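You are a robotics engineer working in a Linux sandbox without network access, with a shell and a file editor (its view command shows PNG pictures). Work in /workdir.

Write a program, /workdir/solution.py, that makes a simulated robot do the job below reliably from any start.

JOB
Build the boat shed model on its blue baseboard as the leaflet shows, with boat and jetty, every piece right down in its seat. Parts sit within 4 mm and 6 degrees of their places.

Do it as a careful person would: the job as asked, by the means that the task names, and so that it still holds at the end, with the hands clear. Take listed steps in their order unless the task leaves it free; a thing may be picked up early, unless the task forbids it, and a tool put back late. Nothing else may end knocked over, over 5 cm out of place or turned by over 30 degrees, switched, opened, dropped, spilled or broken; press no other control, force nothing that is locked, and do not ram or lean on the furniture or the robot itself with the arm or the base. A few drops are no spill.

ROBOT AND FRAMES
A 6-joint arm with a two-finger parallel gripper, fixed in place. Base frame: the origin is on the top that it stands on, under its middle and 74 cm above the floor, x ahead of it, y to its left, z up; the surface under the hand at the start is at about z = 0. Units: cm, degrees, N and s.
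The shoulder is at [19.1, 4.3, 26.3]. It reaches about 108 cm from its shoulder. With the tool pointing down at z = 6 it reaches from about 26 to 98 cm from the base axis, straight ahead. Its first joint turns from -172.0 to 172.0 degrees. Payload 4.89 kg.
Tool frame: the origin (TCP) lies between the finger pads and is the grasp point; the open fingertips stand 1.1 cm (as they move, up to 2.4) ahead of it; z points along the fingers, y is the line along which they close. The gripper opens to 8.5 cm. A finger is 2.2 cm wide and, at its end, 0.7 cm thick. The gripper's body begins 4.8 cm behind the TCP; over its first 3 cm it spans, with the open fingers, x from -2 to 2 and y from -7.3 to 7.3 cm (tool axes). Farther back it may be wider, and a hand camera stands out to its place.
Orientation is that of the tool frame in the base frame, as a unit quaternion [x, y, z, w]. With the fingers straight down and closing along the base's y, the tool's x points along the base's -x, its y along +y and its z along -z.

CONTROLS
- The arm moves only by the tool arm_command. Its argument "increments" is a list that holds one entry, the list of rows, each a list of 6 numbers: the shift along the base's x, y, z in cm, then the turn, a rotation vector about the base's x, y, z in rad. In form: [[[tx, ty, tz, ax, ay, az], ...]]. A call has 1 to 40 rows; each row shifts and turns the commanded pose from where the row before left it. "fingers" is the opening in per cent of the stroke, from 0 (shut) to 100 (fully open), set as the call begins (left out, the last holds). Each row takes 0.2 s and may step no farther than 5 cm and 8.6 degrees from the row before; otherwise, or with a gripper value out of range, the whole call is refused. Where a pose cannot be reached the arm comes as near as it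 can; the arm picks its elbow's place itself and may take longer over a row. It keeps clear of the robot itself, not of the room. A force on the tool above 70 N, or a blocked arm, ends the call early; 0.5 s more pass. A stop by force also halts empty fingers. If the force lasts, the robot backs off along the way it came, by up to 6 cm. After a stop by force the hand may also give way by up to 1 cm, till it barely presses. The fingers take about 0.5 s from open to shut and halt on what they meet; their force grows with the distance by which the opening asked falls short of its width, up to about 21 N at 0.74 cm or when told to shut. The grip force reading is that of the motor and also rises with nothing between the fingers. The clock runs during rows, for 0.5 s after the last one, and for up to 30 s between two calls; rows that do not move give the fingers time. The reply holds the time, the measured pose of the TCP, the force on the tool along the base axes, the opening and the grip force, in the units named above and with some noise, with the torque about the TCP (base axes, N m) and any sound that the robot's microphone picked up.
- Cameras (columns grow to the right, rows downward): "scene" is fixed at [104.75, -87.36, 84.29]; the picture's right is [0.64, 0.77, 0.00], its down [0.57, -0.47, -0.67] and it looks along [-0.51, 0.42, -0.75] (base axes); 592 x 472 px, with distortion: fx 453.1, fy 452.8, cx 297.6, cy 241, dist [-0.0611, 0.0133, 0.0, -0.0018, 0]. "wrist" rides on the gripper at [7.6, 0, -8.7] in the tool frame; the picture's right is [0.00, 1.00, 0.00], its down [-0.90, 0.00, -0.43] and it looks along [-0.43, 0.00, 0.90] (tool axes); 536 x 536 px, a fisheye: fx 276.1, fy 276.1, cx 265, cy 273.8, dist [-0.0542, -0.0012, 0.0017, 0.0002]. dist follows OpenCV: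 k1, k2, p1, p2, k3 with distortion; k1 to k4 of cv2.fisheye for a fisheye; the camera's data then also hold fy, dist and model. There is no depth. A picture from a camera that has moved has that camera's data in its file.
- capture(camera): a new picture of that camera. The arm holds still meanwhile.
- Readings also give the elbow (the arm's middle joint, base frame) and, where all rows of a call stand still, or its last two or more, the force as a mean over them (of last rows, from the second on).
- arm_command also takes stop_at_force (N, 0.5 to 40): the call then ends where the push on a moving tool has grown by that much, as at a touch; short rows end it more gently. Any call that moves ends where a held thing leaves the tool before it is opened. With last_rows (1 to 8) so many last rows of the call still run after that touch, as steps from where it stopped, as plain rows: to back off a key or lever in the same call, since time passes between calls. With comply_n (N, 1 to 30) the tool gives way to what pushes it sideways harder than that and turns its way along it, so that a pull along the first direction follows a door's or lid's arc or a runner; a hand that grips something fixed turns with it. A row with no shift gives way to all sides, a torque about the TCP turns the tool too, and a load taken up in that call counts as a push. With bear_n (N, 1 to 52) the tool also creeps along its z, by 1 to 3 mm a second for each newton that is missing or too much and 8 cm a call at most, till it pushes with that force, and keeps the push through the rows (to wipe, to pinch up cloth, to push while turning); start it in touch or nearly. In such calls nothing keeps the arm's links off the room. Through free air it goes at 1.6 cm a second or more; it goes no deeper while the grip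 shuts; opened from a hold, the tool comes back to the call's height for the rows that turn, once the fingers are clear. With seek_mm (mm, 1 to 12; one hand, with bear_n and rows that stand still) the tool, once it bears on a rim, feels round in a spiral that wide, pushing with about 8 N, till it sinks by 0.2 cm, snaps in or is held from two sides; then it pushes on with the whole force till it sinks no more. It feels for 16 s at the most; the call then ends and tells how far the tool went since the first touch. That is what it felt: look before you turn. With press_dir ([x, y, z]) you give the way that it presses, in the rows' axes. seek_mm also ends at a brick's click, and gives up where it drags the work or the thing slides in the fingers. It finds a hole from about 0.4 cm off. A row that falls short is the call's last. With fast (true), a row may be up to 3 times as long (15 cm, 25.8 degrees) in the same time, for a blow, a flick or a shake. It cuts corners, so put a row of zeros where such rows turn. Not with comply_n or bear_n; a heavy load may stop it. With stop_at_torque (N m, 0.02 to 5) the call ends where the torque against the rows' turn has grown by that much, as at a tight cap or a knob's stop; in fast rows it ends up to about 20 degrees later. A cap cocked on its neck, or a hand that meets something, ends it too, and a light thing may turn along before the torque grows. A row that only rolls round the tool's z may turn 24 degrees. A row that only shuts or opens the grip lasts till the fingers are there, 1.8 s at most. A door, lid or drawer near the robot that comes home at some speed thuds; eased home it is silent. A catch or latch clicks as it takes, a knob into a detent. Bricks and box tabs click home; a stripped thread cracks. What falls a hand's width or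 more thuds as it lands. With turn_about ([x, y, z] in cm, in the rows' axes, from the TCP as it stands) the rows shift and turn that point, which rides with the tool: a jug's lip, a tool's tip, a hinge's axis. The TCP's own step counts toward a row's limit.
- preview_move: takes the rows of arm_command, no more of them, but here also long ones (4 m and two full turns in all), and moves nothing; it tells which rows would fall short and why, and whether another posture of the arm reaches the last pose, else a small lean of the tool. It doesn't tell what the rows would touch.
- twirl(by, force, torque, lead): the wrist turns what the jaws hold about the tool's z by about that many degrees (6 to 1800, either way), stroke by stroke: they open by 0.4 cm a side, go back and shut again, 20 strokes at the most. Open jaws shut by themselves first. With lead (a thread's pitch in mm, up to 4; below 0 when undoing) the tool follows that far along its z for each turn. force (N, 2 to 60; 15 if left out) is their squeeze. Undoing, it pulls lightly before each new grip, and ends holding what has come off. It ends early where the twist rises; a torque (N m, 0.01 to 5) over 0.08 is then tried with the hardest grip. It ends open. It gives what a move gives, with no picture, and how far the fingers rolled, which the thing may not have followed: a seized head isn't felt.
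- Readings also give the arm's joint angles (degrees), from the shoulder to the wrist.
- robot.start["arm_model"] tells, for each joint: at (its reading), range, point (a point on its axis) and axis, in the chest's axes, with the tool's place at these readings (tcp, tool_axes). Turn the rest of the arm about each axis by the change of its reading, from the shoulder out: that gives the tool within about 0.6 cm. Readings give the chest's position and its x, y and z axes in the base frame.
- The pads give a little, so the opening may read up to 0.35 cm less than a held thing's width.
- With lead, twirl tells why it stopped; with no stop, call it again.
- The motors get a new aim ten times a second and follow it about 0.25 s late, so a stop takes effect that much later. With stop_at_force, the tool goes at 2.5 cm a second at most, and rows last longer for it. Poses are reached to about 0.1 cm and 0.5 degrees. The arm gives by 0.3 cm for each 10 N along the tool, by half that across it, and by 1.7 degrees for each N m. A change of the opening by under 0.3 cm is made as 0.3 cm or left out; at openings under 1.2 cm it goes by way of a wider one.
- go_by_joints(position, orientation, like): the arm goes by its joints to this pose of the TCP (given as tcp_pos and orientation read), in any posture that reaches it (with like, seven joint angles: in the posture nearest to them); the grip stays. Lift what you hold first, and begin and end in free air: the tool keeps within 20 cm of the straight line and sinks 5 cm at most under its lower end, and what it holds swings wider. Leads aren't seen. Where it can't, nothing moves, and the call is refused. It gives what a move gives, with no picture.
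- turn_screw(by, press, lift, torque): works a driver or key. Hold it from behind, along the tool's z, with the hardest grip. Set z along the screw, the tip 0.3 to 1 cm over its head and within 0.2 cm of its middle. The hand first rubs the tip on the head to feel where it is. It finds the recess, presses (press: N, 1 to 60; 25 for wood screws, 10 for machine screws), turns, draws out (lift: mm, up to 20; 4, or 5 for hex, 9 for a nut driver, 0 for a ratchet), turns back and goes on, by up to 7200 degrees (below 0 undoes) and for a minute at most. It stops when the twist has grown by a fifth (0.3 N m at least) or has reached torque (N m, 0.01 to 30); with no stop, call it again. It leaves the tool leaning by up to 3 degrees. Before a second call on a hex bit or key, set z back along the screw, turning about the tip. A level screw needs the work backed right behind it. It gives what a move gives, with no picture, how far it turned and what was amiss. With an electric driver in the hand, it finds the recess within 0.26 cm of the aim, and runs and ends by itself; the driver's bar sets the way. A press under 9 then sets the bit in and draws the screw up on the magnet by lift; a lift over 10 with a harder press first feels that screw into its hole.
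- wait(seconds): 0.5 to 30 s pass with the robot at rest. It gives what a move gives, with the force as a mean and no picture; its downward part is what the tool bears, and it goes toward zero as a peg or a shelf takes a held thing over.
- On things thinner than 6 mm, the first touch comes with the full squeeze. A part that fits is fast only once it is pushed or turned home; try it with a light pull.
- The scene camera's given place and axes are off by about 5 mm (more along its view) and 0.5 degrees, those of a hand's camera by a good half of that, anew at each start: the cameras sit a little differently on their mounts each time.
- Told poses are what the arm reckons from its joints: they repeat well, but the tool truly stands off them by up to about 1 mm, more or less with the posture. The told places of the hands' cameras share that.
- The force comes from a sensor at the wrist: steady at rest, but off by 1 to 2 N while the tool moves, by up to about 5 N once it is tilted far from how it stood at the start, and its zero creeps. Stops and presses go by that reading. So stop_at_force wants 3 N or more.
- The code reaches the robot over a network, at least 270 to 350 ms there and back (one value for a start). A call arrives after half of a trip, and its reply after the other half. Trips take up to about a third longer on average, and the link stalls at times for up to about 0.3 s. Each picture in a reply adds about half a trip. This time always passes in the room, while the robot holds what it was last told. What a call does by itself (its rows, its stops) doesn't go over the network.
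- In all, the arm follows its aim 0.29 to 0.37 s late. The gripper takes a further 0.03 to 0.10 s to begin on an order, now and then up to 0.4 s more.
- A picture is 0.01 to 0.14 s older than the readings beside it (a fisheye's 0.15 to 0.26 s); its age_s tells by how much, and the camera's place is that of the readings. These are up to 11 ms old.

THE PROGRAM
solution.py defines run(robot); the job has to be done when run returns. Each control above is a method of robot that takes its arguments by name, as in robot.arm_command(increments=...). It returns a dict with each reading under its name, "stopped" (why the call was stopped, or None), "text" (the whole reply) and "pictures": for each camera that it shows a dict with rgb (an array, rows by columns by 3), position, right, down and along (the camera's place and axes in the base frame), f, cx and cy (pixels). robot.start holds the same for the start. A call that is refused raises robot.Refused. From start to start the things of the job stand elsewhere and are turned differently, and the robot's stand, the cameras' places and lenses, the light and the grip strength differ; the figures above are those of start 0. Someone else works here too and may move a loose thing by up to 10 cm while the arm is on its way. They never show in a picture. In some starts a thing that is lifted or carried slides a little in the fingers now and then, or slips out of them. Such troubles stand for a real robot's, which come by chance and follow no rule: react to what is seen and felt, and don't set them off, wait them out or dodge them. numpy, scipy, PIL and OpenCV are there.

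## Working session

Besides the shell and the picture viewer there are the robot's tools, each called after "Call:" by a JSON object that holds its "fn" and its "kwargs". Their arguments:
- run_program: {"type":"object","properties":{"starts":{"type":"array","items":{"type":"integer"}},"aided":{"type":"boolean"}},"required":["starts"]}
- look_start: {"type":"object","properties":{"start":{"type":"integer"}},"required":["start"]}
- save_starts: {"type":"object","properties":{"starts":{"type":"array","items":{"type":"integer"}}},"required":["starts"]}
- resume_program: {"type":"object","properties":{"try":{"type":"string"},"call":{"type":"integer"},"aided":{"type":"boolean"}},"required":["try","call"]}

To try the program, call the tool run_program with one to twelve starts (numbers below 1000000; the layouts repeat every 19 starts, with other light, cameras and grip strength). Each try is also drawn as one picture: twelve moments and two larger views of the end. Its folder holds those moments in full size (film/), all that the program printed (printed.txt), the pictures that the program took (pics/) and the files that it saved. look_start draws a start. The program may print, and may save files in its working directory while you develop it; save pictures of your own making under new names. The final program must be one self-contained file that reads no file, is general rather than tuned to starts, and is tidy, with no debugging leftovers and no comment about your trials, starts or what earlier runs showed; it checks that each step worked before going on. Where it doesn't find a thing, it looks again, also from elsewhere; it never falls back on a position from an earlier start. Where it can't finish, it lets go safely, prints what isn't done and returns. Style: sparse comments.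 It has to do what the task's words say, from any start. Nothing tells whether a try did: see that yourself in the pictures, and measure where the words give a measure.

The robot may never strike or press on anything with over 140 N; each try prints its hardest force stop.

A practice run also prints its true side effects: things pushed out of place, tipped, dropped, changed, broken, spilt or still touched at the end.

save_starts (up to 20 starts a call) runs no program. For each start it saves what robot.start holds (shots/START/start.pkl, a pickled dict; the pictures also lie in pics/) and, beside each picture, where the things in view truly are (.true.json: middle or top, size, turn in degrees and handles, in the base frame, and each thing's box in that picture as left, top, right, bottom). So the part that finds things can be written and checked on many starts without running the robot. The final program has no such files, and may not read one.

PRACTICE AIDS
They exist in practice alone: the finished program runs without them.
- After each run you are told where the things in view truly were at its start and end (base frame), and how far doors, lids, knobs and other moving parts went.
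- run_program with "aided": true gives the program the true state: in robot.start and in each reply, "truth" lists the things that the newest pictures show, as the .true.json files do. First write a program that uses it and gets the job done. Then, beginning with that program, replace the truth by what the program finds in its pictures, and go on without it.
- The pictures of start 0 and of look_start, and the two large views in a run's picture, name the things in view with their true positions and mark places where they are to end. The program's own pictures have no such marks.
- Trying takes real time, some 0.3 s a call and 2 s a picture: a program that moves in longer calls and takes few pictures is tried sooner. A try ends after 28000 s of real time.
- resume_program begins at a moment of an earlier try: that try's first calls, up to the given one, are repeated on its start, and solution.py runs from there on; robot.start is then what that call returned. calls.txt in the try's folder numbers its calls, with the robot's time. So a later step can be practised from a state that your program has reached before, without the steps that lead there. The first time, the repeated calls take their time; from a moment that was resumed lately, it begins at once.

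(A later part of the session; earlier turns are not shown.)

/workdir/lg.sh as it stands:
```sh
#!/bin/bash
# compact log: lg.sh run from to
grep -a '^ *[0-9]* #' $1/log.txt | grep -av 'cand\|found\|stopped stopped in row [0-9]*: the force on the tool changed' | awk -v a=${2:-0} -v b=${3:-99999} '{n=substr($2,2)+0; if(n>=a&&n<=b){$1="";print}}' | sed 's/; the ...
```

Call:
{"fn": "run_program", "kwargs": {"starts": [94,78,95,96,97,98,99,100,101,102,103,104], "aided": true}}

```text
start 94: the program ran to its end; ended at 1434 s after 689 calls; force stops 0; side effects: none; picture: runs/029_start94/film.png
truly, at the start (base frame, cm): boat shed baseboard middle [35.1, -50.8, 1.9], turned 127.0 degrees; model post middle [52.5, -75.0, 6.2], turned 135.0 degrees; model post middle [49.2, -71.7, 6.2], turned 135.0 degrees; model post middle [45.9, -68.4, 6.2], turned 135.0 degrees; model post middle [55.9, -71.6, 6.2], turned 135.0 degrees; model post middle [52.6, -68.3, 6.2], turned 135.0 degrees; model post middle [49.3, -65.0, 6.2], turned 135.0 degrees; model window wall middle [65.8, -55.2, 4.7], turned 135.0 degrees; model window wall middle [62.2, -58.7, 4.7], turned 135.0 degrees; model door wall middle [58.7, -62.2, 4.7], turned 135.0 degrees; model rowing boat middle [45.5, -88.0, 1.2], turned -174.0 degrees; model jetty middle [68.5, -74.6, 1.9], turned 177.0 degrees; model wall beam middle [54.7, -40.5, 0.6], turned 135.0 degrees; model wall beam middle [45.3, -38.1, 0.6], turned 127.0 degrees; model roof truss middle [19.4, -35.0, 3.8], turned 135.0 degrees; model roof truss middle [15.6, -31.1, 3.8], turned 135.0 degrees
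truly, at the end (base frame, cm): boat shed baseboard middle [35.1, -50.8, 1.9], turned 127.0 degrees; model post middle [31.8, -40.7, 6.8], turned 127.0 degrees; model post middle [43.9, -56.6, 6.8], turned 37.0 degrees; model post middle [28.3, -55.9, 6.8], turned 127.0 degrees; model post middle [37.9, -48.7, 6.8], turned 127.0 degrees; model post middle [22.2, -48.0, 6.8], turned 127.0 degrees; model post middle [34.4, -63.9, 6.8], turned 127.0 degrees; model window wall middle [25.3, -52.0, 6.0], turned 127.0 degrees; model window wall middle [31.3, -59.9, 6.0], turned 127.0 degrees; model door wall middle [39.1, -60.2, 6.0], turned 37.0 degrees; model rowing boat middle [31.0, -49.6, 4.2], turned 127.0 degrees; model jetty middle [37.2, -41.3, 2.9], turned -52.0 degrees; model wall beam middle [37.8, -48.7, 11.1], turned 127.0 degrees; model wall beam middle [28.3, -56.0, 11.1], turned 127.0 degrees; model roof truss middle [39.2, -60.2, 15.0], turned 127.0 degrees; model roof truss middle [33.1, -52.3, 15.0], turned 127.0 degrees
#588 the purlin is not where it was
The boat shed is built.

start 78: the program ran to its end; ended at 1138 s after 549 calls; force stops 0; side effects: none; picture: runs/029_start78/film.png
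truly, at the start (base frame, cm): boat shed baseboard middle [32.6, -49.2, 1.9], turned 140.0 degrees; model post middle [52.6, -75.0, 6.2], turned 135.0 degrees; model post middle [49.2, -71.7, 6.2], turned 135.0 degrees; model post middle [45.9, -68.4, 6.2], turned 135.0 degrees; model post middle [56.0, -71.6, 6.2], turned 135.0 degrees; model post middle [52.6, -68.3, 6.2], turned 135.0 degrees; model post middle [49.3, -65.0, 6.2], turned 135.0 degrees; model window wall middle [65.8, -55.1, 4.7], turned 135.0 degrees; model window wall middle [62.2, -58.7, 4.7], turned 135.0 degrees; model door wall middle [58.7, -62.2, 4.7], turned 135.0 degrees; model rowing boat middle [59.2, -82.4, 1.2], turned -71.0 degrees; model jetty middle [71.4, -72.9, 1.9], turned -143.0 degrees; model wall beam middle [52.3, -35.7, 0.6], turned 132.0 degrees; model wall beam middle [43.6, -37.8, 0.6], turned 131.0 degrees; model roof truss middle [19.5, -35.0, 3.8], turned 135.0 degrees; model roof truss middle [15.6, -31.1, 3.8], turned 135.0 degrees
truly, at the end (base frame, cm): boat shed baseboard middle [32.6, -49.2, 1.9], turned 140.0 degrees; model post middle [27.2, -40.1, 6.8], turned 140.0 degrees; model post middle [27.1, -55.8, 6.8], turned 140.0 degrees; model post middle [34.8, -46.6, 6.8], turned -130.0 degrees; model post middle [19.4, -49.3, 6.8], turned 140.0 degrees; model post middle [34.8, -62.2, 6.8], turned 140.0 degrees; model window wall middle [23.3, -52.5, 6.0], turned 140.0 degrees; model window wall middle [30.9, -58.9, 6.0], turned 140.0 degrees; model door wall middle [38.6, -57.6, 6.0], turned 50.0 degrees; model rowing boat middle [28.4, -49.0, 4.2], turned 139.0 degrees; model jetty middle [32.6, -39.6, 2.9], turned -40.0 degrees; model wall beam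 middle [34.8, -46.6, 11.1], turned 140.0 degrees; model wall beam middle [27.1, -55.8, 11.1], turned 140.0 degrees; model roof truss middle [38.6, -57.6, 15.0], turned 140.0 degrees; model roof truss middle [31.0, -51.2, 15.0], turned 140.0 degrees; model roof truss middle [23.3, -44.7, 15.0], turned 140.0 degrees
The boat shed is built.

start 95: the program ran to its end; ended at 1863 s after 989 calls; force stops 0; side effects: none; picture: runs/029_start95/film.png
truly, at the start (base frame, cm): boat shed baseboard middle [35.9, -50.8, 1.9], turned 128.0 degrees; model post middle [52.6, -75.0, 6.2], turned 135.0 degrees; model post middle [49.2, -71.7, 6.2], turned 135.0 degrees; model post middle [45.9, -68.4, 6.2], turned 135.0 degrees; model post middle [56.0, -71.6, 6.2], turned 135.0 degrees; model post middle [52.6, -68.3, 6.2], turned 135.0 degrees; model post middle [49.3, -65.0, 6.2], turned 135.0 degrees; model window wall middle [65.8, -55.1, 4.7], turned 135.0 degrees; model window wall middle [62.2, -58.7, 4.7], turned 135.0 degrees; model door wall middle [58.7, -62.2, 4.7], turned 135.0 degrees; model rowing boat middle [57.1, -81.1, 1.2], turned 32.0 degrees; model jetty middle [68.8, -73.6, 1.9], turned -7.0 degrees; model wall beam middle [51.6, -33.8, 0.6], turned 132.0 degrees; model wall beam middle [47.8, -36.8, 0.6], turned 132.0 degrees; model roof truss middle [19.5, -35.0, 3.8], turned 135.0 degrees; model roof truss middle [15.6, -31.1, 3.8], turned 135.0 degrees
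truly, at the end (base frame, cm): boat shed baseboard middle [35.9, -50.8, 1.9], turned 128.0 degrees; model post middle [32.6, -40.8, 6.8], turned 128.0 degrees; model post middle [44.8, -56.6, 6.8], turned 38.0 degrees; model post middle [29.2, -56.0, 6.8], turned 128.0 degrees; model post middle [38.7, -48.7, 6.8], turned 128.0 degrees; model post middle [23.1, -48.1, 6.8], turned 128.0 degrees; model post middle [35.3, -63.9, 6.8], turned 128.0 degrees; model window wall middle [26.1, -52.1, 6.0], turned 127.0 degrees; model window wall middle [32.2, -60.0, 6.0], turned 127.0 degrees; model door wall middle [40.0, -60.3, 6.0], turned 37.0 degrees; model rowing boat middle [31.9, -49.6, 4.2], turned 128.0 degrees; model jetty middle [38.0, -41.4, 2.9], turned 127.0 degrees; model wall beam middle [38.7, -48.7, 11.1], turned 128.0 degrees; model wall beam middle [29.1, -56.0, 11.1], turned 128.0 degrees; model roof truss middle [40.0, -60.3, 15.0], turned 128.0 degrees; model roof truss middle [33.9, -52.3, 15.0], turned 128.0 degrees
#119 the door wall slipped out of the fingers
#243 the post slipped out of the fingers
#342 the post slipped out of the fingers
#676 the purlin is not down in its seat
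#807 the purlin is not where it was
#827 there is no clear way for the hand
#847 there is no clear way for the hand
#867 there is no clear way for the hand
#887 there is no clear way for the hand
#907 there is no clear way for the hand
#927 there is no clear way for the hand
#947 there is no clear way for the hand
#967 there is no clear way for the hand
#987 there is no clear way for the hand
Stopped: there is no clear way for the hand.
Not in place: purlin (1)

start 96: the program ran to its end; ended at 1206 s after 571 calls; force stops 0; side effects: none; picture: runs/029_start96/film.png
truly, at the start (base frame, cm): boat shed baseboard middle [35.3, -51.2, 1.9], turned 137.0 degrees; model post middle [52.5, -75.0, 6.2], turned 135.0 degrees; model post middle [49.2, -71.7, 6.2], turned 135.0 degrees; model post middle [45.9, -68.4, 6.2], turned 135.0 degrees; model post middle [55.9, -71.6, 6.2], turned 135.0 degrees; model post middle [52.6, -68.3, 6.2], turned 135.0 degrees; model post middle [49.3, -65.0, 6.2], turned 135.0 degrees; model window wall middle [65.8, -55.2, 4.7], turned 135.0 degrees; model window wall middle [62.2, -58.7, 4.7], turned 135.0 degrees; model door wall middle [58.7, -62.2, 4.7], turned 135.0 degrees; model rowing boat middle [55.3, -86.9, 1.2], turned -51.0 degrees; model jetty middle [69.7, -82.0, 1.9], turned -99.0 degrees; model wall beam middle [56.2, -40.5, 0.6], turned 138.0 degrees; model wall beam middle [43.3, -37.8, 0.6], turned 126.0 degrees; model roof truss middle [19.4, -35.0, 3.8], turned 135.0 degrees; model roof truss middle [15.6, -31.1, 3.8], turned 135.0 degrees
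truly, at the end (base frame, cm): boat shed baseboard middle [35.3, -51.2, 1.9], turned 137.0 degrees; model post middle [30.4, -41.8, 6.8], turned 137.0 degrees; model post middle [29.4, -57.4, 6.8], turned 136.0 degrees; model post middle [22.1, -50.5, 6.8], turned 137.0 degrees; model post middle [36.7, -64.2, 6.8], turned 137.0 degrees; model window wall middle [25.8, -53.9, 6.0], turned 136.0 degrees; model window wall middle [33.1, -60.8, 6.0], turned 137.0 degrees; model door wall middle [40.8, -59.9, 6.0], turned 47.0 degrees; model rowing boat middle [31.0, -50.7, 4.2], turned 137.0 degrees; model jetty middle [35.8, -41.6, 2.9], turned -43.0 degrees; model wall beam middle [29.4, -57.4, 11.1], turned 137.0 degrees; model wall beam middle [37.7, -48.7, 11.1], turned 136.0 degrees; model roof truss middle [40.8, -59.9, 15.0], turned 137.0 degrees; model roof truss middle [33.5, -53.0, 15.0], turned 137.0 degrees; model roof truss middle [26.2, -46.1, 15.0], turned 137.0 degrees; model roof beam middle [30.4, -56.4, 15.2], turned -43.0 degrees
The boat shed is built.

start 97: the program ran to its end; ended at 1223 s after 583 calls; force stops 0; side effects: none; picture: runs/029_start97/film.png
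truly, at the start (base frame, cm): boat shed baseboard middle [32.6, -49.3, 1.9], turned 140.0 degrees; model post middle [52.5, -75.0, 6.2], turned 135.0 degrees; model post middle [49.2, -71.7, 6.2], turned 135.0 degrees; model post middle [45.9, -68.4, 6.2], turned 135.0 degrees; model post middle [55.9, -71.6, 6.2], turned 135.0 degrees; model post middle [52.6, -68.3, 6.2], turned 135.0 degrees; model post middle [49.3, -65.0, 6.2], turned 135.0 degrees; model window wall middle [65.8, -55.2, 4.7], turned 135.0 degrees; model window wall middle [62.2, -58.7, 4.7], turned 135.0 degrees; model door wall middle [58.7, -62.2, 4.7], turned 135.0 degrees; model rowing boat middle [59.1, -82.4, 1.2], turned -71.0 degrees; model jetty middle [71.3, -72.9, 1.9], turned -143.0 degrees; model wall beam middle [52.3, -35.8, 0.6], turned 132.0 degrees; model wall beam middle [43.6, -37.9, 0.6], turned 131.0 degrees; model roof truss middle [19.4, -35.0, 3.8], turned 135.0 degrees; model roof truss middle [15.6, -31.1, 3.8], turned 135.0 degrees
truly, at the end (base frame, cm): boat shed baseboard middle [32.6, -49.3, 1.9], turned 140.0 degrees; model post middle [27.2, -40.1, 6.8], turned 140.0 degrees; model post middle [42.5, -53.0, 6.8], turned 50.0 degrees; model post middle [27.1, -55.8, 6.8], turned 140.0 degrees; model post middle [34.8, -46.6, 6.8], turned -130.0 degrees; model post middle [19.4, -49.3, 6.8], turned 140.0 degrees; model post middle [34.7, -62.2, 6.8], turned 140.0 degrees; model window wall middle [23.3, -52.6, 6.0], turned 140.0 degrees; model window wall middle [30.9, -59.0, 6.0], turned 140.0 degrees; model door wall middle [38.6, -57.6, 6.0], turned 50.0 degrees; model rowing boat middle [28.4, -49.0, 4.2], turned 140.0 degrees; model jetty middle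 [32.6, -39.7, 2.9], turned -40.0 degrees; model wall beam middle [34.8, -46.6, 11.1], turned 140.0 degrees; model wall beam middle [27.1, -55.8, 11.1], turned 140.0 degrees; model roof truss middle [38.6, -57.7, 15.0], turned 140.0 degrees; model roof truss middle [31.0, -51.2, 15.0], turned 140.0 degrees
#126 the hand was held up on its way
The boat shed is built.

start 98: the program ran to its end; ended at 1355 s after 617 calls; force stops 0; side effects: none; picture: runs/029_start98/film.png
truly, at the start (base frame, cm): boat shed baseboard middle [31.8, -49.3, 1.9], turned 133.0 degrees; model post middle [52.6, -75.0, 6.2], turned 135.0 degrees; model post middle [49.2, -71.7, 6.2], turned 135.0 degrees; model post middle [45.9, -68.4, 6.2], turned 135.0 degrees; model post middle [56.0, -71.6, 6.2], turned 135.0 degrees; model post middle [52.6, -68.3, 6.2], turned 135.0 degrees; model post middle [49.3, -65.0, 6.2], turned 135.0 degrees; model window wall middle [65.8, -55.1, 4.7], turned 135.0 degrees; model window wall middle [62.2, -58.7, 4.7], turned 135.0 degrees; model door wall middle [58.7, -62.2, 4.7], turned 135.0 degrees; model rowing boat middle [60.8, -81.5, 1.2], turned -171.0 degrees; model jetty middle [79.0, -71.5, 1.9], turned 0.0 degrees; model wall beam middle [44.5, -41.9, 0.6], turned 130.0 degrees; model wall beam middle [47.9, -37.0, 0.6], turned 136.0 degrees; model roof truss middle [19.5, -35.0, 3.8], turned 135.0 degrees; model roof truss middle [15.6, -31.1, 3.8], turned 135.0 degrees
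truly, at the end (base frame, cm): boat shed baseboard middle [31.8, -49.3, 1.9], turned 133.0 degrees; model post middle [27.5, -39.6, 6.8], turned 133.0 degrees; model post middle [41.2, -54.2, 6.8], turned 133.0 degrees; model post middle [25.6, -55.1, 6.8], turned 133.0 degrees; model post middle [34.3, -46.9, 6.8], turned 133.0 degrees; model post middle [18.7, -47.8, 6.8], turned 133.0 degrees; model post middle [32.5, -62.4, 6.8], turned 133.0 degrees; model window wall middle [22.2, -51.5, 6.0], turned 133.0 degrees; model window wall middle [29.0, -58.8, 6.0], turned 133.0 degrees; model door wall middle [36.8, -58.3, 6.0], turned 43.0 degrees; model rowing boat middle [27.7, -48.5, 4.2], turned 133.0 degrees; model jetty middle [32.9, -39.7, 2.9], turned -47.0 degrees; model wall beam middle [25.6, -55.1, 11.1], turned 133.0 degrees; model wall beam middle [34.4, -46.9, 11.1], turned 133.0 degrees; model roof truss middle [36.8, -58.3, 15.0], turned 133.0 degrees; model roof truss middle [30.0, -51.0, 15.0], turned 133.0 degrees
#247 the post slipped out of the fingers
The boat shed is built.

start 99: the program ran to its end; ended at 1266 s after 595 calls; force stops 0; side effects: none; picture: runs/029_start99/film.png
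truly, at the start (base frame, cm): boat shed baseboard middle [35.3, -51.2, 1.9], turned 131.0 degrees; model post middle [52.6, -75.0, 6.2], turned 135.0 degrees; model post middle [49.2, -71.7, 6.2], turned 135.0 degrees; model post middle [45.9, -68.4, 6.2], turned 135.0 degrees; model post middle [56.0, -71.6, 6.2], turned 135.0 degrees; model post middle [52.6, -68.3, 6.2], turned 135.0 degrees; model post middle [49.3, -65.0, 6.2], turned 135.0 degrees; model window wall middle [65.8, -55.1, 4.7], turned 135.0 degrees; model window wall middle [62.2, -58.7, 4.7], turned 135.0 degrees; model door wall middle [58.7, -62.2, 4.7], turned 135.0 degrees; model rowing boat middle [63.3, -79.8, 1.2], turned 19.0 degrees; model jetty middle [80.6, -68.7, 1.9], turned -42.0 degrees; model wall beam middle [51.1, -34.1, 0.6], turned 133.0 degrees; model wall beam middle [47.2, -37.0, 0.6], turned 137.0 degrees; model roof truss middle [19.5, -35.0, 3.8], turned 135.0 degrees; model roof truss middle [15.6, -31.1, 3.8], turned 135.0 degrees
truly, at the end (base frame, cm): boat shed baseboard middle [35.3, -51.2, 1.9], turned 131.0 degrees; model post middle [31.3, -41.4, 6.8], turned 131.0 degrees; model post middle [44.5, -56.4, 6.8], turned 41.0 degrees; model post middle [28.9, -56.8, 6.8], turned 131.0 degrees; model post middle [37.9, -48.9, 6.8], turned -138.0 degrees; model post middle [22.3, -49.3, 6.8], turned 131.0 degrees; model post middle [35.5, -64.4, 6.8], turned 132.0 degrees; model window wall middle [25.6, -53.1, 6.0], turned 131.0 degrees; model window wall middle [32.2, -60.6, 6.0], turned 132.0 degrees; model door wall middle [40.0, -60.4, 6.0], turned 41.0 degrees; model rowing boat middle [31.2, -50.3, 4.2], turned 131.0 degrees; model jetty middle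 [36.7, -41.7, 2.9], turned -49.0 degrees; model wall beam middle [37.9, -48.9, 11.1], turned 131.0 degrees; model wall beam middle [28.9, -56.9, 11.1], turned 131.0 degrees; model roof truss middle [40.0, -60.4, 15.0], turned 131.0 degrees; model roof truss middle [33.4, -52.9, 15.0], turned 131.0 degrees
#64 the jetty is not where it was
#80 the jetty is not where it was
The boat shed is built.

start 100: the program ran to its end; ended at 1688 s after 757 calls; force stops 0; side effects: none; picture: runs/029_start100/film.png
truly, at the start (base frame, cm): boat shed baseboard middle [32.2, -48.2, 1.9], turned 132.0 degrees; model post middle [52.5, -75.0, 6.2], turned 135.0 degrees; model post middle [49.2, -71.7, 6.2], turned 135.0 degrees; model post middle [45.9, -68.4, 6.2], turned 135.0 degrees; model post middle [55.9, -71.6, 6.2], turned 135.0 degrees; model post middle [52.6, -68.3, 6.2], turned 135.0 degrees; model post middle [49.3, -65.0, 6.2], turned 135.0 degrees; model window wall middle [65.8, -55.2, 4.7], turned 135.0 degrees; model window wall middle [62.2, -58.7, 4.7], turned 135.0 degrees; model door wall middle [58.7, -62.2, 4.7], turned 135.0 degrees; model rowing boat middle [60.6, -87.6, 1.2], turned -148.0 degrees; model jetty middle [77.3, -65.2, 1.9], turned 59.0 degrees; model wall beam middle [56.5, -41.1, 0.6], turned 136.0 degrees; model wall beam middle [49.7, -41.4, 0.6], turned 129.0 degrees; model roof truss middle [19.4, -35.0, 3.8], turned 135.0 degrees; model roof truss middle [15.6, -31.1, 3.8], turned 135.0 degrees
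truly, at the end (base frame, cm): boat shed baseboard middle [32.2, -48.2, 1.9], turned 132.0 degrees; model post middle [28.0, -38.4, 6.8], turned 132.0 degrees; model post middle [41.5, -53.2, 6.8], turned 42.0 degrees; model post middle [34.7, -45.8, 6.8], turned -138.0 degrees; model window wall middle [22.5, -50.2, 6.0], turned 133.0 degrees; model window wall middle [29.2, -57.6, 6.0], turned 132.0 degrees; model door wall middle [37.1, -57.2, 6.0], turned 42.0 degrees; model rowing boat middle [28.0, -47.4, 4.2], turned 132.0 degrees; model jetty middle [33.5, -38.6, 2.9], turned 132.0 degrees; model wall beam middle [34.7, -45.8, 11.1], turned -48.0 degrees; model wall beam middle [25.9, -53.9, 11.1], turned 132.0 degrees; model roof truss middle [37.1, -57.3, 15.0], turned 133.0 degrees; model roof truss middle [30.3, -49.9, 15.0], turned 133.0 degrees; model roof truss middle [23.6, -42.5, 15.0], turned 132.0 degrees; model roof beam middle [33.7, -46.8, 15.2], turned -47.0 degrees; model roof beam middle [30.3, -49.9, 18.0], turned -48.0 degrees
#103 the boat had to be pushed nearer
#246 the post slipped out of the fingers
#396 the beam slipped out of the fingers
#462 the beam slipped out of the fingers
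The boat shed is built.

start 101: the program ran to its end; ended at 1103 s after 533 calls; force stops 0; side effects: none; picture: runs/029_start101/film.png
truly, at the start (base frame, cm): boat shed baseboard middle [38.0, -50.8, 1.9], turned 131.0 degrees; model post middle [52.6, -75.0, 6.2], turned 135.0 degrees; model post middle [49.2, -71.7, 6.2], turned 135.0 degrees; model post middle [45.9, -68.4, 6.2], turned 135.0 degrees; model post middle [56.0, -71.6, 6.2], turned 135.0 degrees; model post middle [52.6, -68.3, 6.2], turned 135.0 degrees; model post middle [49.3, -65.0, 6.2], turned 135.0 degrees; model window wall middle [65.8, -55.1, 4.7], turned 135.0 degrees; model window wall middle [62.2, -58.7, 4.7], turned 135.0 degrees; model door wall middle [58.7, -62.2, 4.7], turned 135.0 degrees; model rowing boat middle [49.9, -84.6, 1.2], turned -29.0 degrees; model jetty middle [70.4, -71.6, 1.9], turned -131.0 degrees; model wall beam middle [48.8, -38.4, 0.6], turned 129.0 degrees; model wall beam middle [46.7, -24.6, 0.6], turned 136.0 degrees; model roof truss middle [19.5, -35.0, 3.8], turned 135.0 degrees; model roof truss middle [15.6, -31.1, 3.8], turned 135.0 degrees
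truly, at the end (base frame, cm): boat shed baseboard middle [38.0, -50.8, 1.9], turned 131.0 degrees; model post middle [34.1, -40.9, 6.8], turned 131.0 degrees; model post middle [47.2, -56.1, 6.8], turned 41.0 degrees; model post middle [31.5, -56.3, 6.8], turned 131.0 degrees; model post middle [40.6, -48.5, 6.8], turned -139.0 degrees; model post middle [25.0, -48.7, 6.8], turned 131.0 degrees; model post middle [38.0, -63.9, 6.8], turned 130.0 degrees; model window wall middle [28.3, -52.5, 6.0], turned 131.0 degrees; model window wall middle [34.8, -60.1, 6.0], turned 131.0 degrees; model door wall middle [42.6, -60.0, 6.0], turned 41.0 degrees; model rowing boat middle [33.8, -49.8, 4.2], turned 130.0 degrees; model jetty middle [39.6, -41.3, 2.9], turned -50.0 degrees; model wall beam middle [31.5, -56.3, 11.1], turned 131.0 degrees; model wall beam middle [40.6, -48.5, 11.1], turned 131.0 degrees; model roof truss middle [42.6, -60.0, 15.0], turned 131.0 degrees; model roof truss middle [36.1, -52.4, 15.0], turned 131.0 degrees
The boat shed is built.

start 102: the program ran to its end; ended at 1309 s after 602 calls; force stops 0; side effects: none; picture: runs/029_start102/film.png
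truly, at the start (base frame, cm): boat shed baseboard middle [34.1, -50.4, 1.9], turned 140.0 degrees; model post middle [52.6, -75.0, 6.2], turned 135.0 degrees; model post middle [49.2, -71.7, 6.2], turned 135.0 degrees; model post middle [45.9, -68.4, 6.2], turned 135.0 degrees; model post middle [56.0, -71.6, 6.2], turned 135.0 degrees; model post middle [52.6, -68.3, 6.2], turned 135.0 degrees; model post middle [49.3, -65.0, 6.2], turned 135.0 degrees; model window wall middle [65.8, -55.1, 4.7], turned 135.0 degrees; model window wall middle [62.2, -58.7, 4.7], turned 135.0 degrees; model door wall middle [58.7, -62.2, 4.7], turned 135.0 degrees; model rowing boat middle [61.0, -88.6, 1.2], turned -120.0 degrees; model jetty middle [79.3, -74.4, 1.9], turned 111.0 degrees; model wall beam middle [65.5, -45.6, 0.6], turned -36.0 degrees; model wall beam middle [44.1, -36.5, 0.6], turned -36.0 degrees; model roof truss middle [19.5, -35.0, 3.8], turned 135.0 degrees; model roof truss middle [15.6, -31.1, 3.8], turned 135.0 degrees
truly, at the end (base frame, cm): boat shed baseboard middle [34.1, -50.4, 1.9], turned 140.0 degrees; model post middle [28.7, -41.3, 6.8], turned 140.0 degrees; model post middle [44.0, -54.1, 6.8], turned 50.0 degrees; model post middle [28.7, -56.9, 6.8], turned 140.0 degrees; model post middle [36.4, -47.7, 6.8], turned -130.0 degrees; model post middle [21.0, -50.5, 6.8], turned 140.0 degrees; model post middle [36.4, -63.3, 6.8], turned 140.0 degrees; model window wall middle [24.8, -53.7, 6.0], turned 140.0 degrees; model window wall middle [32.5, -60.1, 6.0], turned 140.0 degrees; model door wall middle [40.2, -58.7, 6.0], turned 50.0 degrees; model rowing boat middle [29.9, -50.1, 4.2], turned 140.0 degrees; model jetty middle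 [34.1, -40.7, 2.9], turned 140.0 degrees; model wall beam middle [36.4, -47.7, 11.1], turned -40.0 degrees; model wall beam middle [28.7, -56.9, 11.1], turned -40.0 degrees; model roof truss middle [40.2, -58.7, 15.0], turned 140.0 degrees; model roof truss middle [32.5, -52.3, 15.0], turned 140.0 degrees
#102 the boat had to be pushed nearer
#509 the purlin is not where it was
The boat shed is built.

start 103: the program ran to its end; ended at 1307 s after 608 calls; force stops 0; side effects: none; picture: runs/029_start103/film.png
truly, at the start (base frame, cm): boat shed baseboard middle [34.6, -49.6, 1.9], turned 130.0 degrees; model post middle [52.6, -75.0, 6.2], turned 135.0 degrees; model post middle [49.2, -71.7, 6.2], turned 135.0 degrees; model post middle [45.9, -68.4, 6.2], turned 135.0 degrees; model post middle [56.0, -71.6, 6.2], turned 135.0 degrees; model post middle [52.6, -68.3, 6.2], turned 135.0 degrees; model post middle [49.3, -65.0, 6.2], turned 135.0 degrees; model window wall middle [65.8, -55.1, 4.7], turned 135.0 degrees; model window wall middle [62.2, -58.7, 4.7], turned 135.0 degrees; model door wall middle [58.7, -62.2, 4.7], turned 135.0 degrees; model rowing boat middle [35.1, -83.6, 1.2], turned -113.0 degrees; model jetty middle [72.6, -67.7, 1.9], turned -180.0 degrees; model wall beam middle [49.0, -30.1, 0.6], turned 133.0 degrees; model wall beam middle [46.0, -36.9, 0.6], turned 140.0 degrees; model roof truss middle [19.5, -35.0, 3.8], turned 135.0 degrees; model roof truss middle [15.6, -31.1, 3.8], turned 135.0 degrees
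truly, at the end (base frame, cm): boat shed baseboard middle [34.6, -49.6, 1.9], turned 130.0 degrees; model post middle [30.8, -39.7, 6.8], turned 130.0 degrees; model post middle [43.8, -54.9, 6.8], turned 40.0 degrees; model post middle [28.1, -55.1, 6.8], turned 130.0 degrees; model post middle [37.3, -47.3, 6.8], turned 130.0 degrees; model post middle [21.6, -47.5, 6.8], turned 130.0 degrees; model post middle [34.6, -62.7, 6.8], turned 131.0 degrees; model window wall middle [24.9, -51.3, 6.0], turned 130.0 degrees; model window wall middle [31.4, -58.9, 6.0], turned 130.0 degrees; model door wall middle [39.2, -58.8, 6.0], turned 40.0 degrees; model rowing boat middle [30.5, -48.6, 4.2], turned 130.0 degrees; model jetty middle [36.2, -40.1, 2.9], turned 130.0 degrees; model wall beam middle [37.3, -47.3, 11.1], turned 130.0 degrees; model wall beam middle [28.2, -55.1, 11.1], turned 130.0 degrees; model roof truss middle [39.2, -58.8, 15.0], turned 130.0 degrees; model roof truss middle [32.7, -51.2, 15.0], turned 130.0 degrees
#286 the beam is not where it was
#550 the purlin could not be reached without touching something
The boat shed is built.

start 104: the program ran to its end; ended at 145 s after 66 calls; force stops 0; side effects: none; picture: runs/029_start104/film.png
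truly, at the start (base frame, cm): boat shed baseboard middle [34.9, -49.8, 1.9], turned 143.0 degrees; model post middle [52.6, -75.0, 6.2], turned 135.0 degrees; model post middle [49.2, -71.7, 6.2], turned 135.0 degrees; model post middle [45.9, -68.4, 6.2], turned 135.0 degrees; model post middle [56.0, -71.6, 6.2], turned 135.0 degrees; model post middle [52.6, -68.3, 6.2], turned 135.0 degrees; model post middle [49.3, -65.0, 6.2], turned 135.0 degrees; model window wall middle [65.8, -55.1, 4.7], turned 135.0 degrees; model window wall middle [62.2, -58.7, 4.7], turned 135.0 degrees; model door wall middle [58.7, -62.2, 4.7], turned 135.0 degrees; model rowing boat middle [70.8, -82.7, 1.2], turned -43.0 degrees; model jetty middle [75.6, -70.7, 1.9], turned 33.0 degrees; model wall beam middle [55.8, -39.0, 0.6], turned 138.0 degrees; model wall beam middle [45.1, -36.5, 0.6], turned 134.0 degrees; model roof truss middle [19.5, -35.0, 3.8], turned 135.0 degrees; model roof truss middle [15.6, -31.1, 3.8], turned 135.0 degrees
truly, at the end (base frame, cm): boat shed baseboard middle [34.9, -49.8, 1.9], turned 143.0 degrees; model post middle [52.6, -75.0, 6.2], turned 135.0 degrees; model post middle [49.2, -71.7, 6.2], turned 135.0 degrees; model post middle [45.9, -68.4, 6.2], turned 135.0 degrees; model post middle [56.0, -71.6, 6.2], turned 135.0 degrees; model post middle [52.6, -68.3, 6.2], turned 135.0 degrees; model post middle [49.3, -65.0, 6.2], turned 135.0 degrees; model window wall middle [65.8, -55.1, 4.7], turned 135.0 degrees; model window wall middle [62.2, -58.7, 4.7], turned 135.0 degrees; model door wall middle [58.7, -62.2, 4.7], turned 135.0 degrees; model rowing boat middle [70.8, -82.7, 1.2], turned -43.0 degrees; model jetty middle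 [75.6, -70.7, 1.9], turned 33.0 degrees; model wall beam middle [55.8, -39.0, 0.6], turned 138.0 degrees; model wall beam middle [45.1, -36.5, 0.6], turned 134.0 degrees; model roof truss middle [19.5, -35.0, 3.8], turned 135.0 degrees; model roof truss middle [15.6, -31.1, 3.8], turned 135.0 degrees
Stopped: the hand's camera could not be aligned on the baseboard.
Not in place: jetty (1), boat (1), door wall (1), window wall (2), post (6), beam (2), truss (3), purlin (3)
```

```bash
cd /workdir; ./lg.sh runs/029_start104 0 200 170 | head -40; ls runs/029_start104/pics | head -40
```

```text
 #4 board_in [34.61 -48.93 3.43 | yaw 143.1 tilt 0.1 -0.0] 1.00 612
 #16 calib fits [0.3 0.99 1. 1. ]
 #20 board_in [34.68 -48.90 3.42 | yaw 143.1 tilt 0.0 -0.1] 1.00 612
 #32 calib fits [0.32 0.99 1. 1. ]
 #36 board_in [34.64 -48.92 3.42 | yaw 143.1 tilt 0.0 -0.0] 1.00 612
 #48 calib fits [0.31 0.99 1. 1. ]
 #52 board_in [34.66 -48.91 3.44 | yaw 143.2 tilt 0.0 -0.1] 1.00 612
 #64 calib fits [0.32 0.99 1. 1. ]
000_scene.json
000_scene.png
000_wrist.json
000_wrist.png
001_scene.json
001_scene.png
005_wrist.json
005_wrist.png
009_wrist.json
009_wrist.png
013_wrist.json
013_wrist.png
017_wrist.json
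017_wrist.png
021_wrist.json
021_wrist.png
022_scene.json
022_scene.png
026_wrist.json
026_wrist.png
030_wrist.json
030_wrist.png
034_wrist.json
034_wrist.png
038_wrist.json
038_wrist.png
042_wrist.json
042_wrist.png
043_scene.json
043_scene.png
047_wrist.json
047_wrist.png
051_wrist.json
051_wrist.png
055_wrist.json
055_wrist.png
059_wrist.json
059_wrist.png
063_wrist.json
063_wrist.png
```

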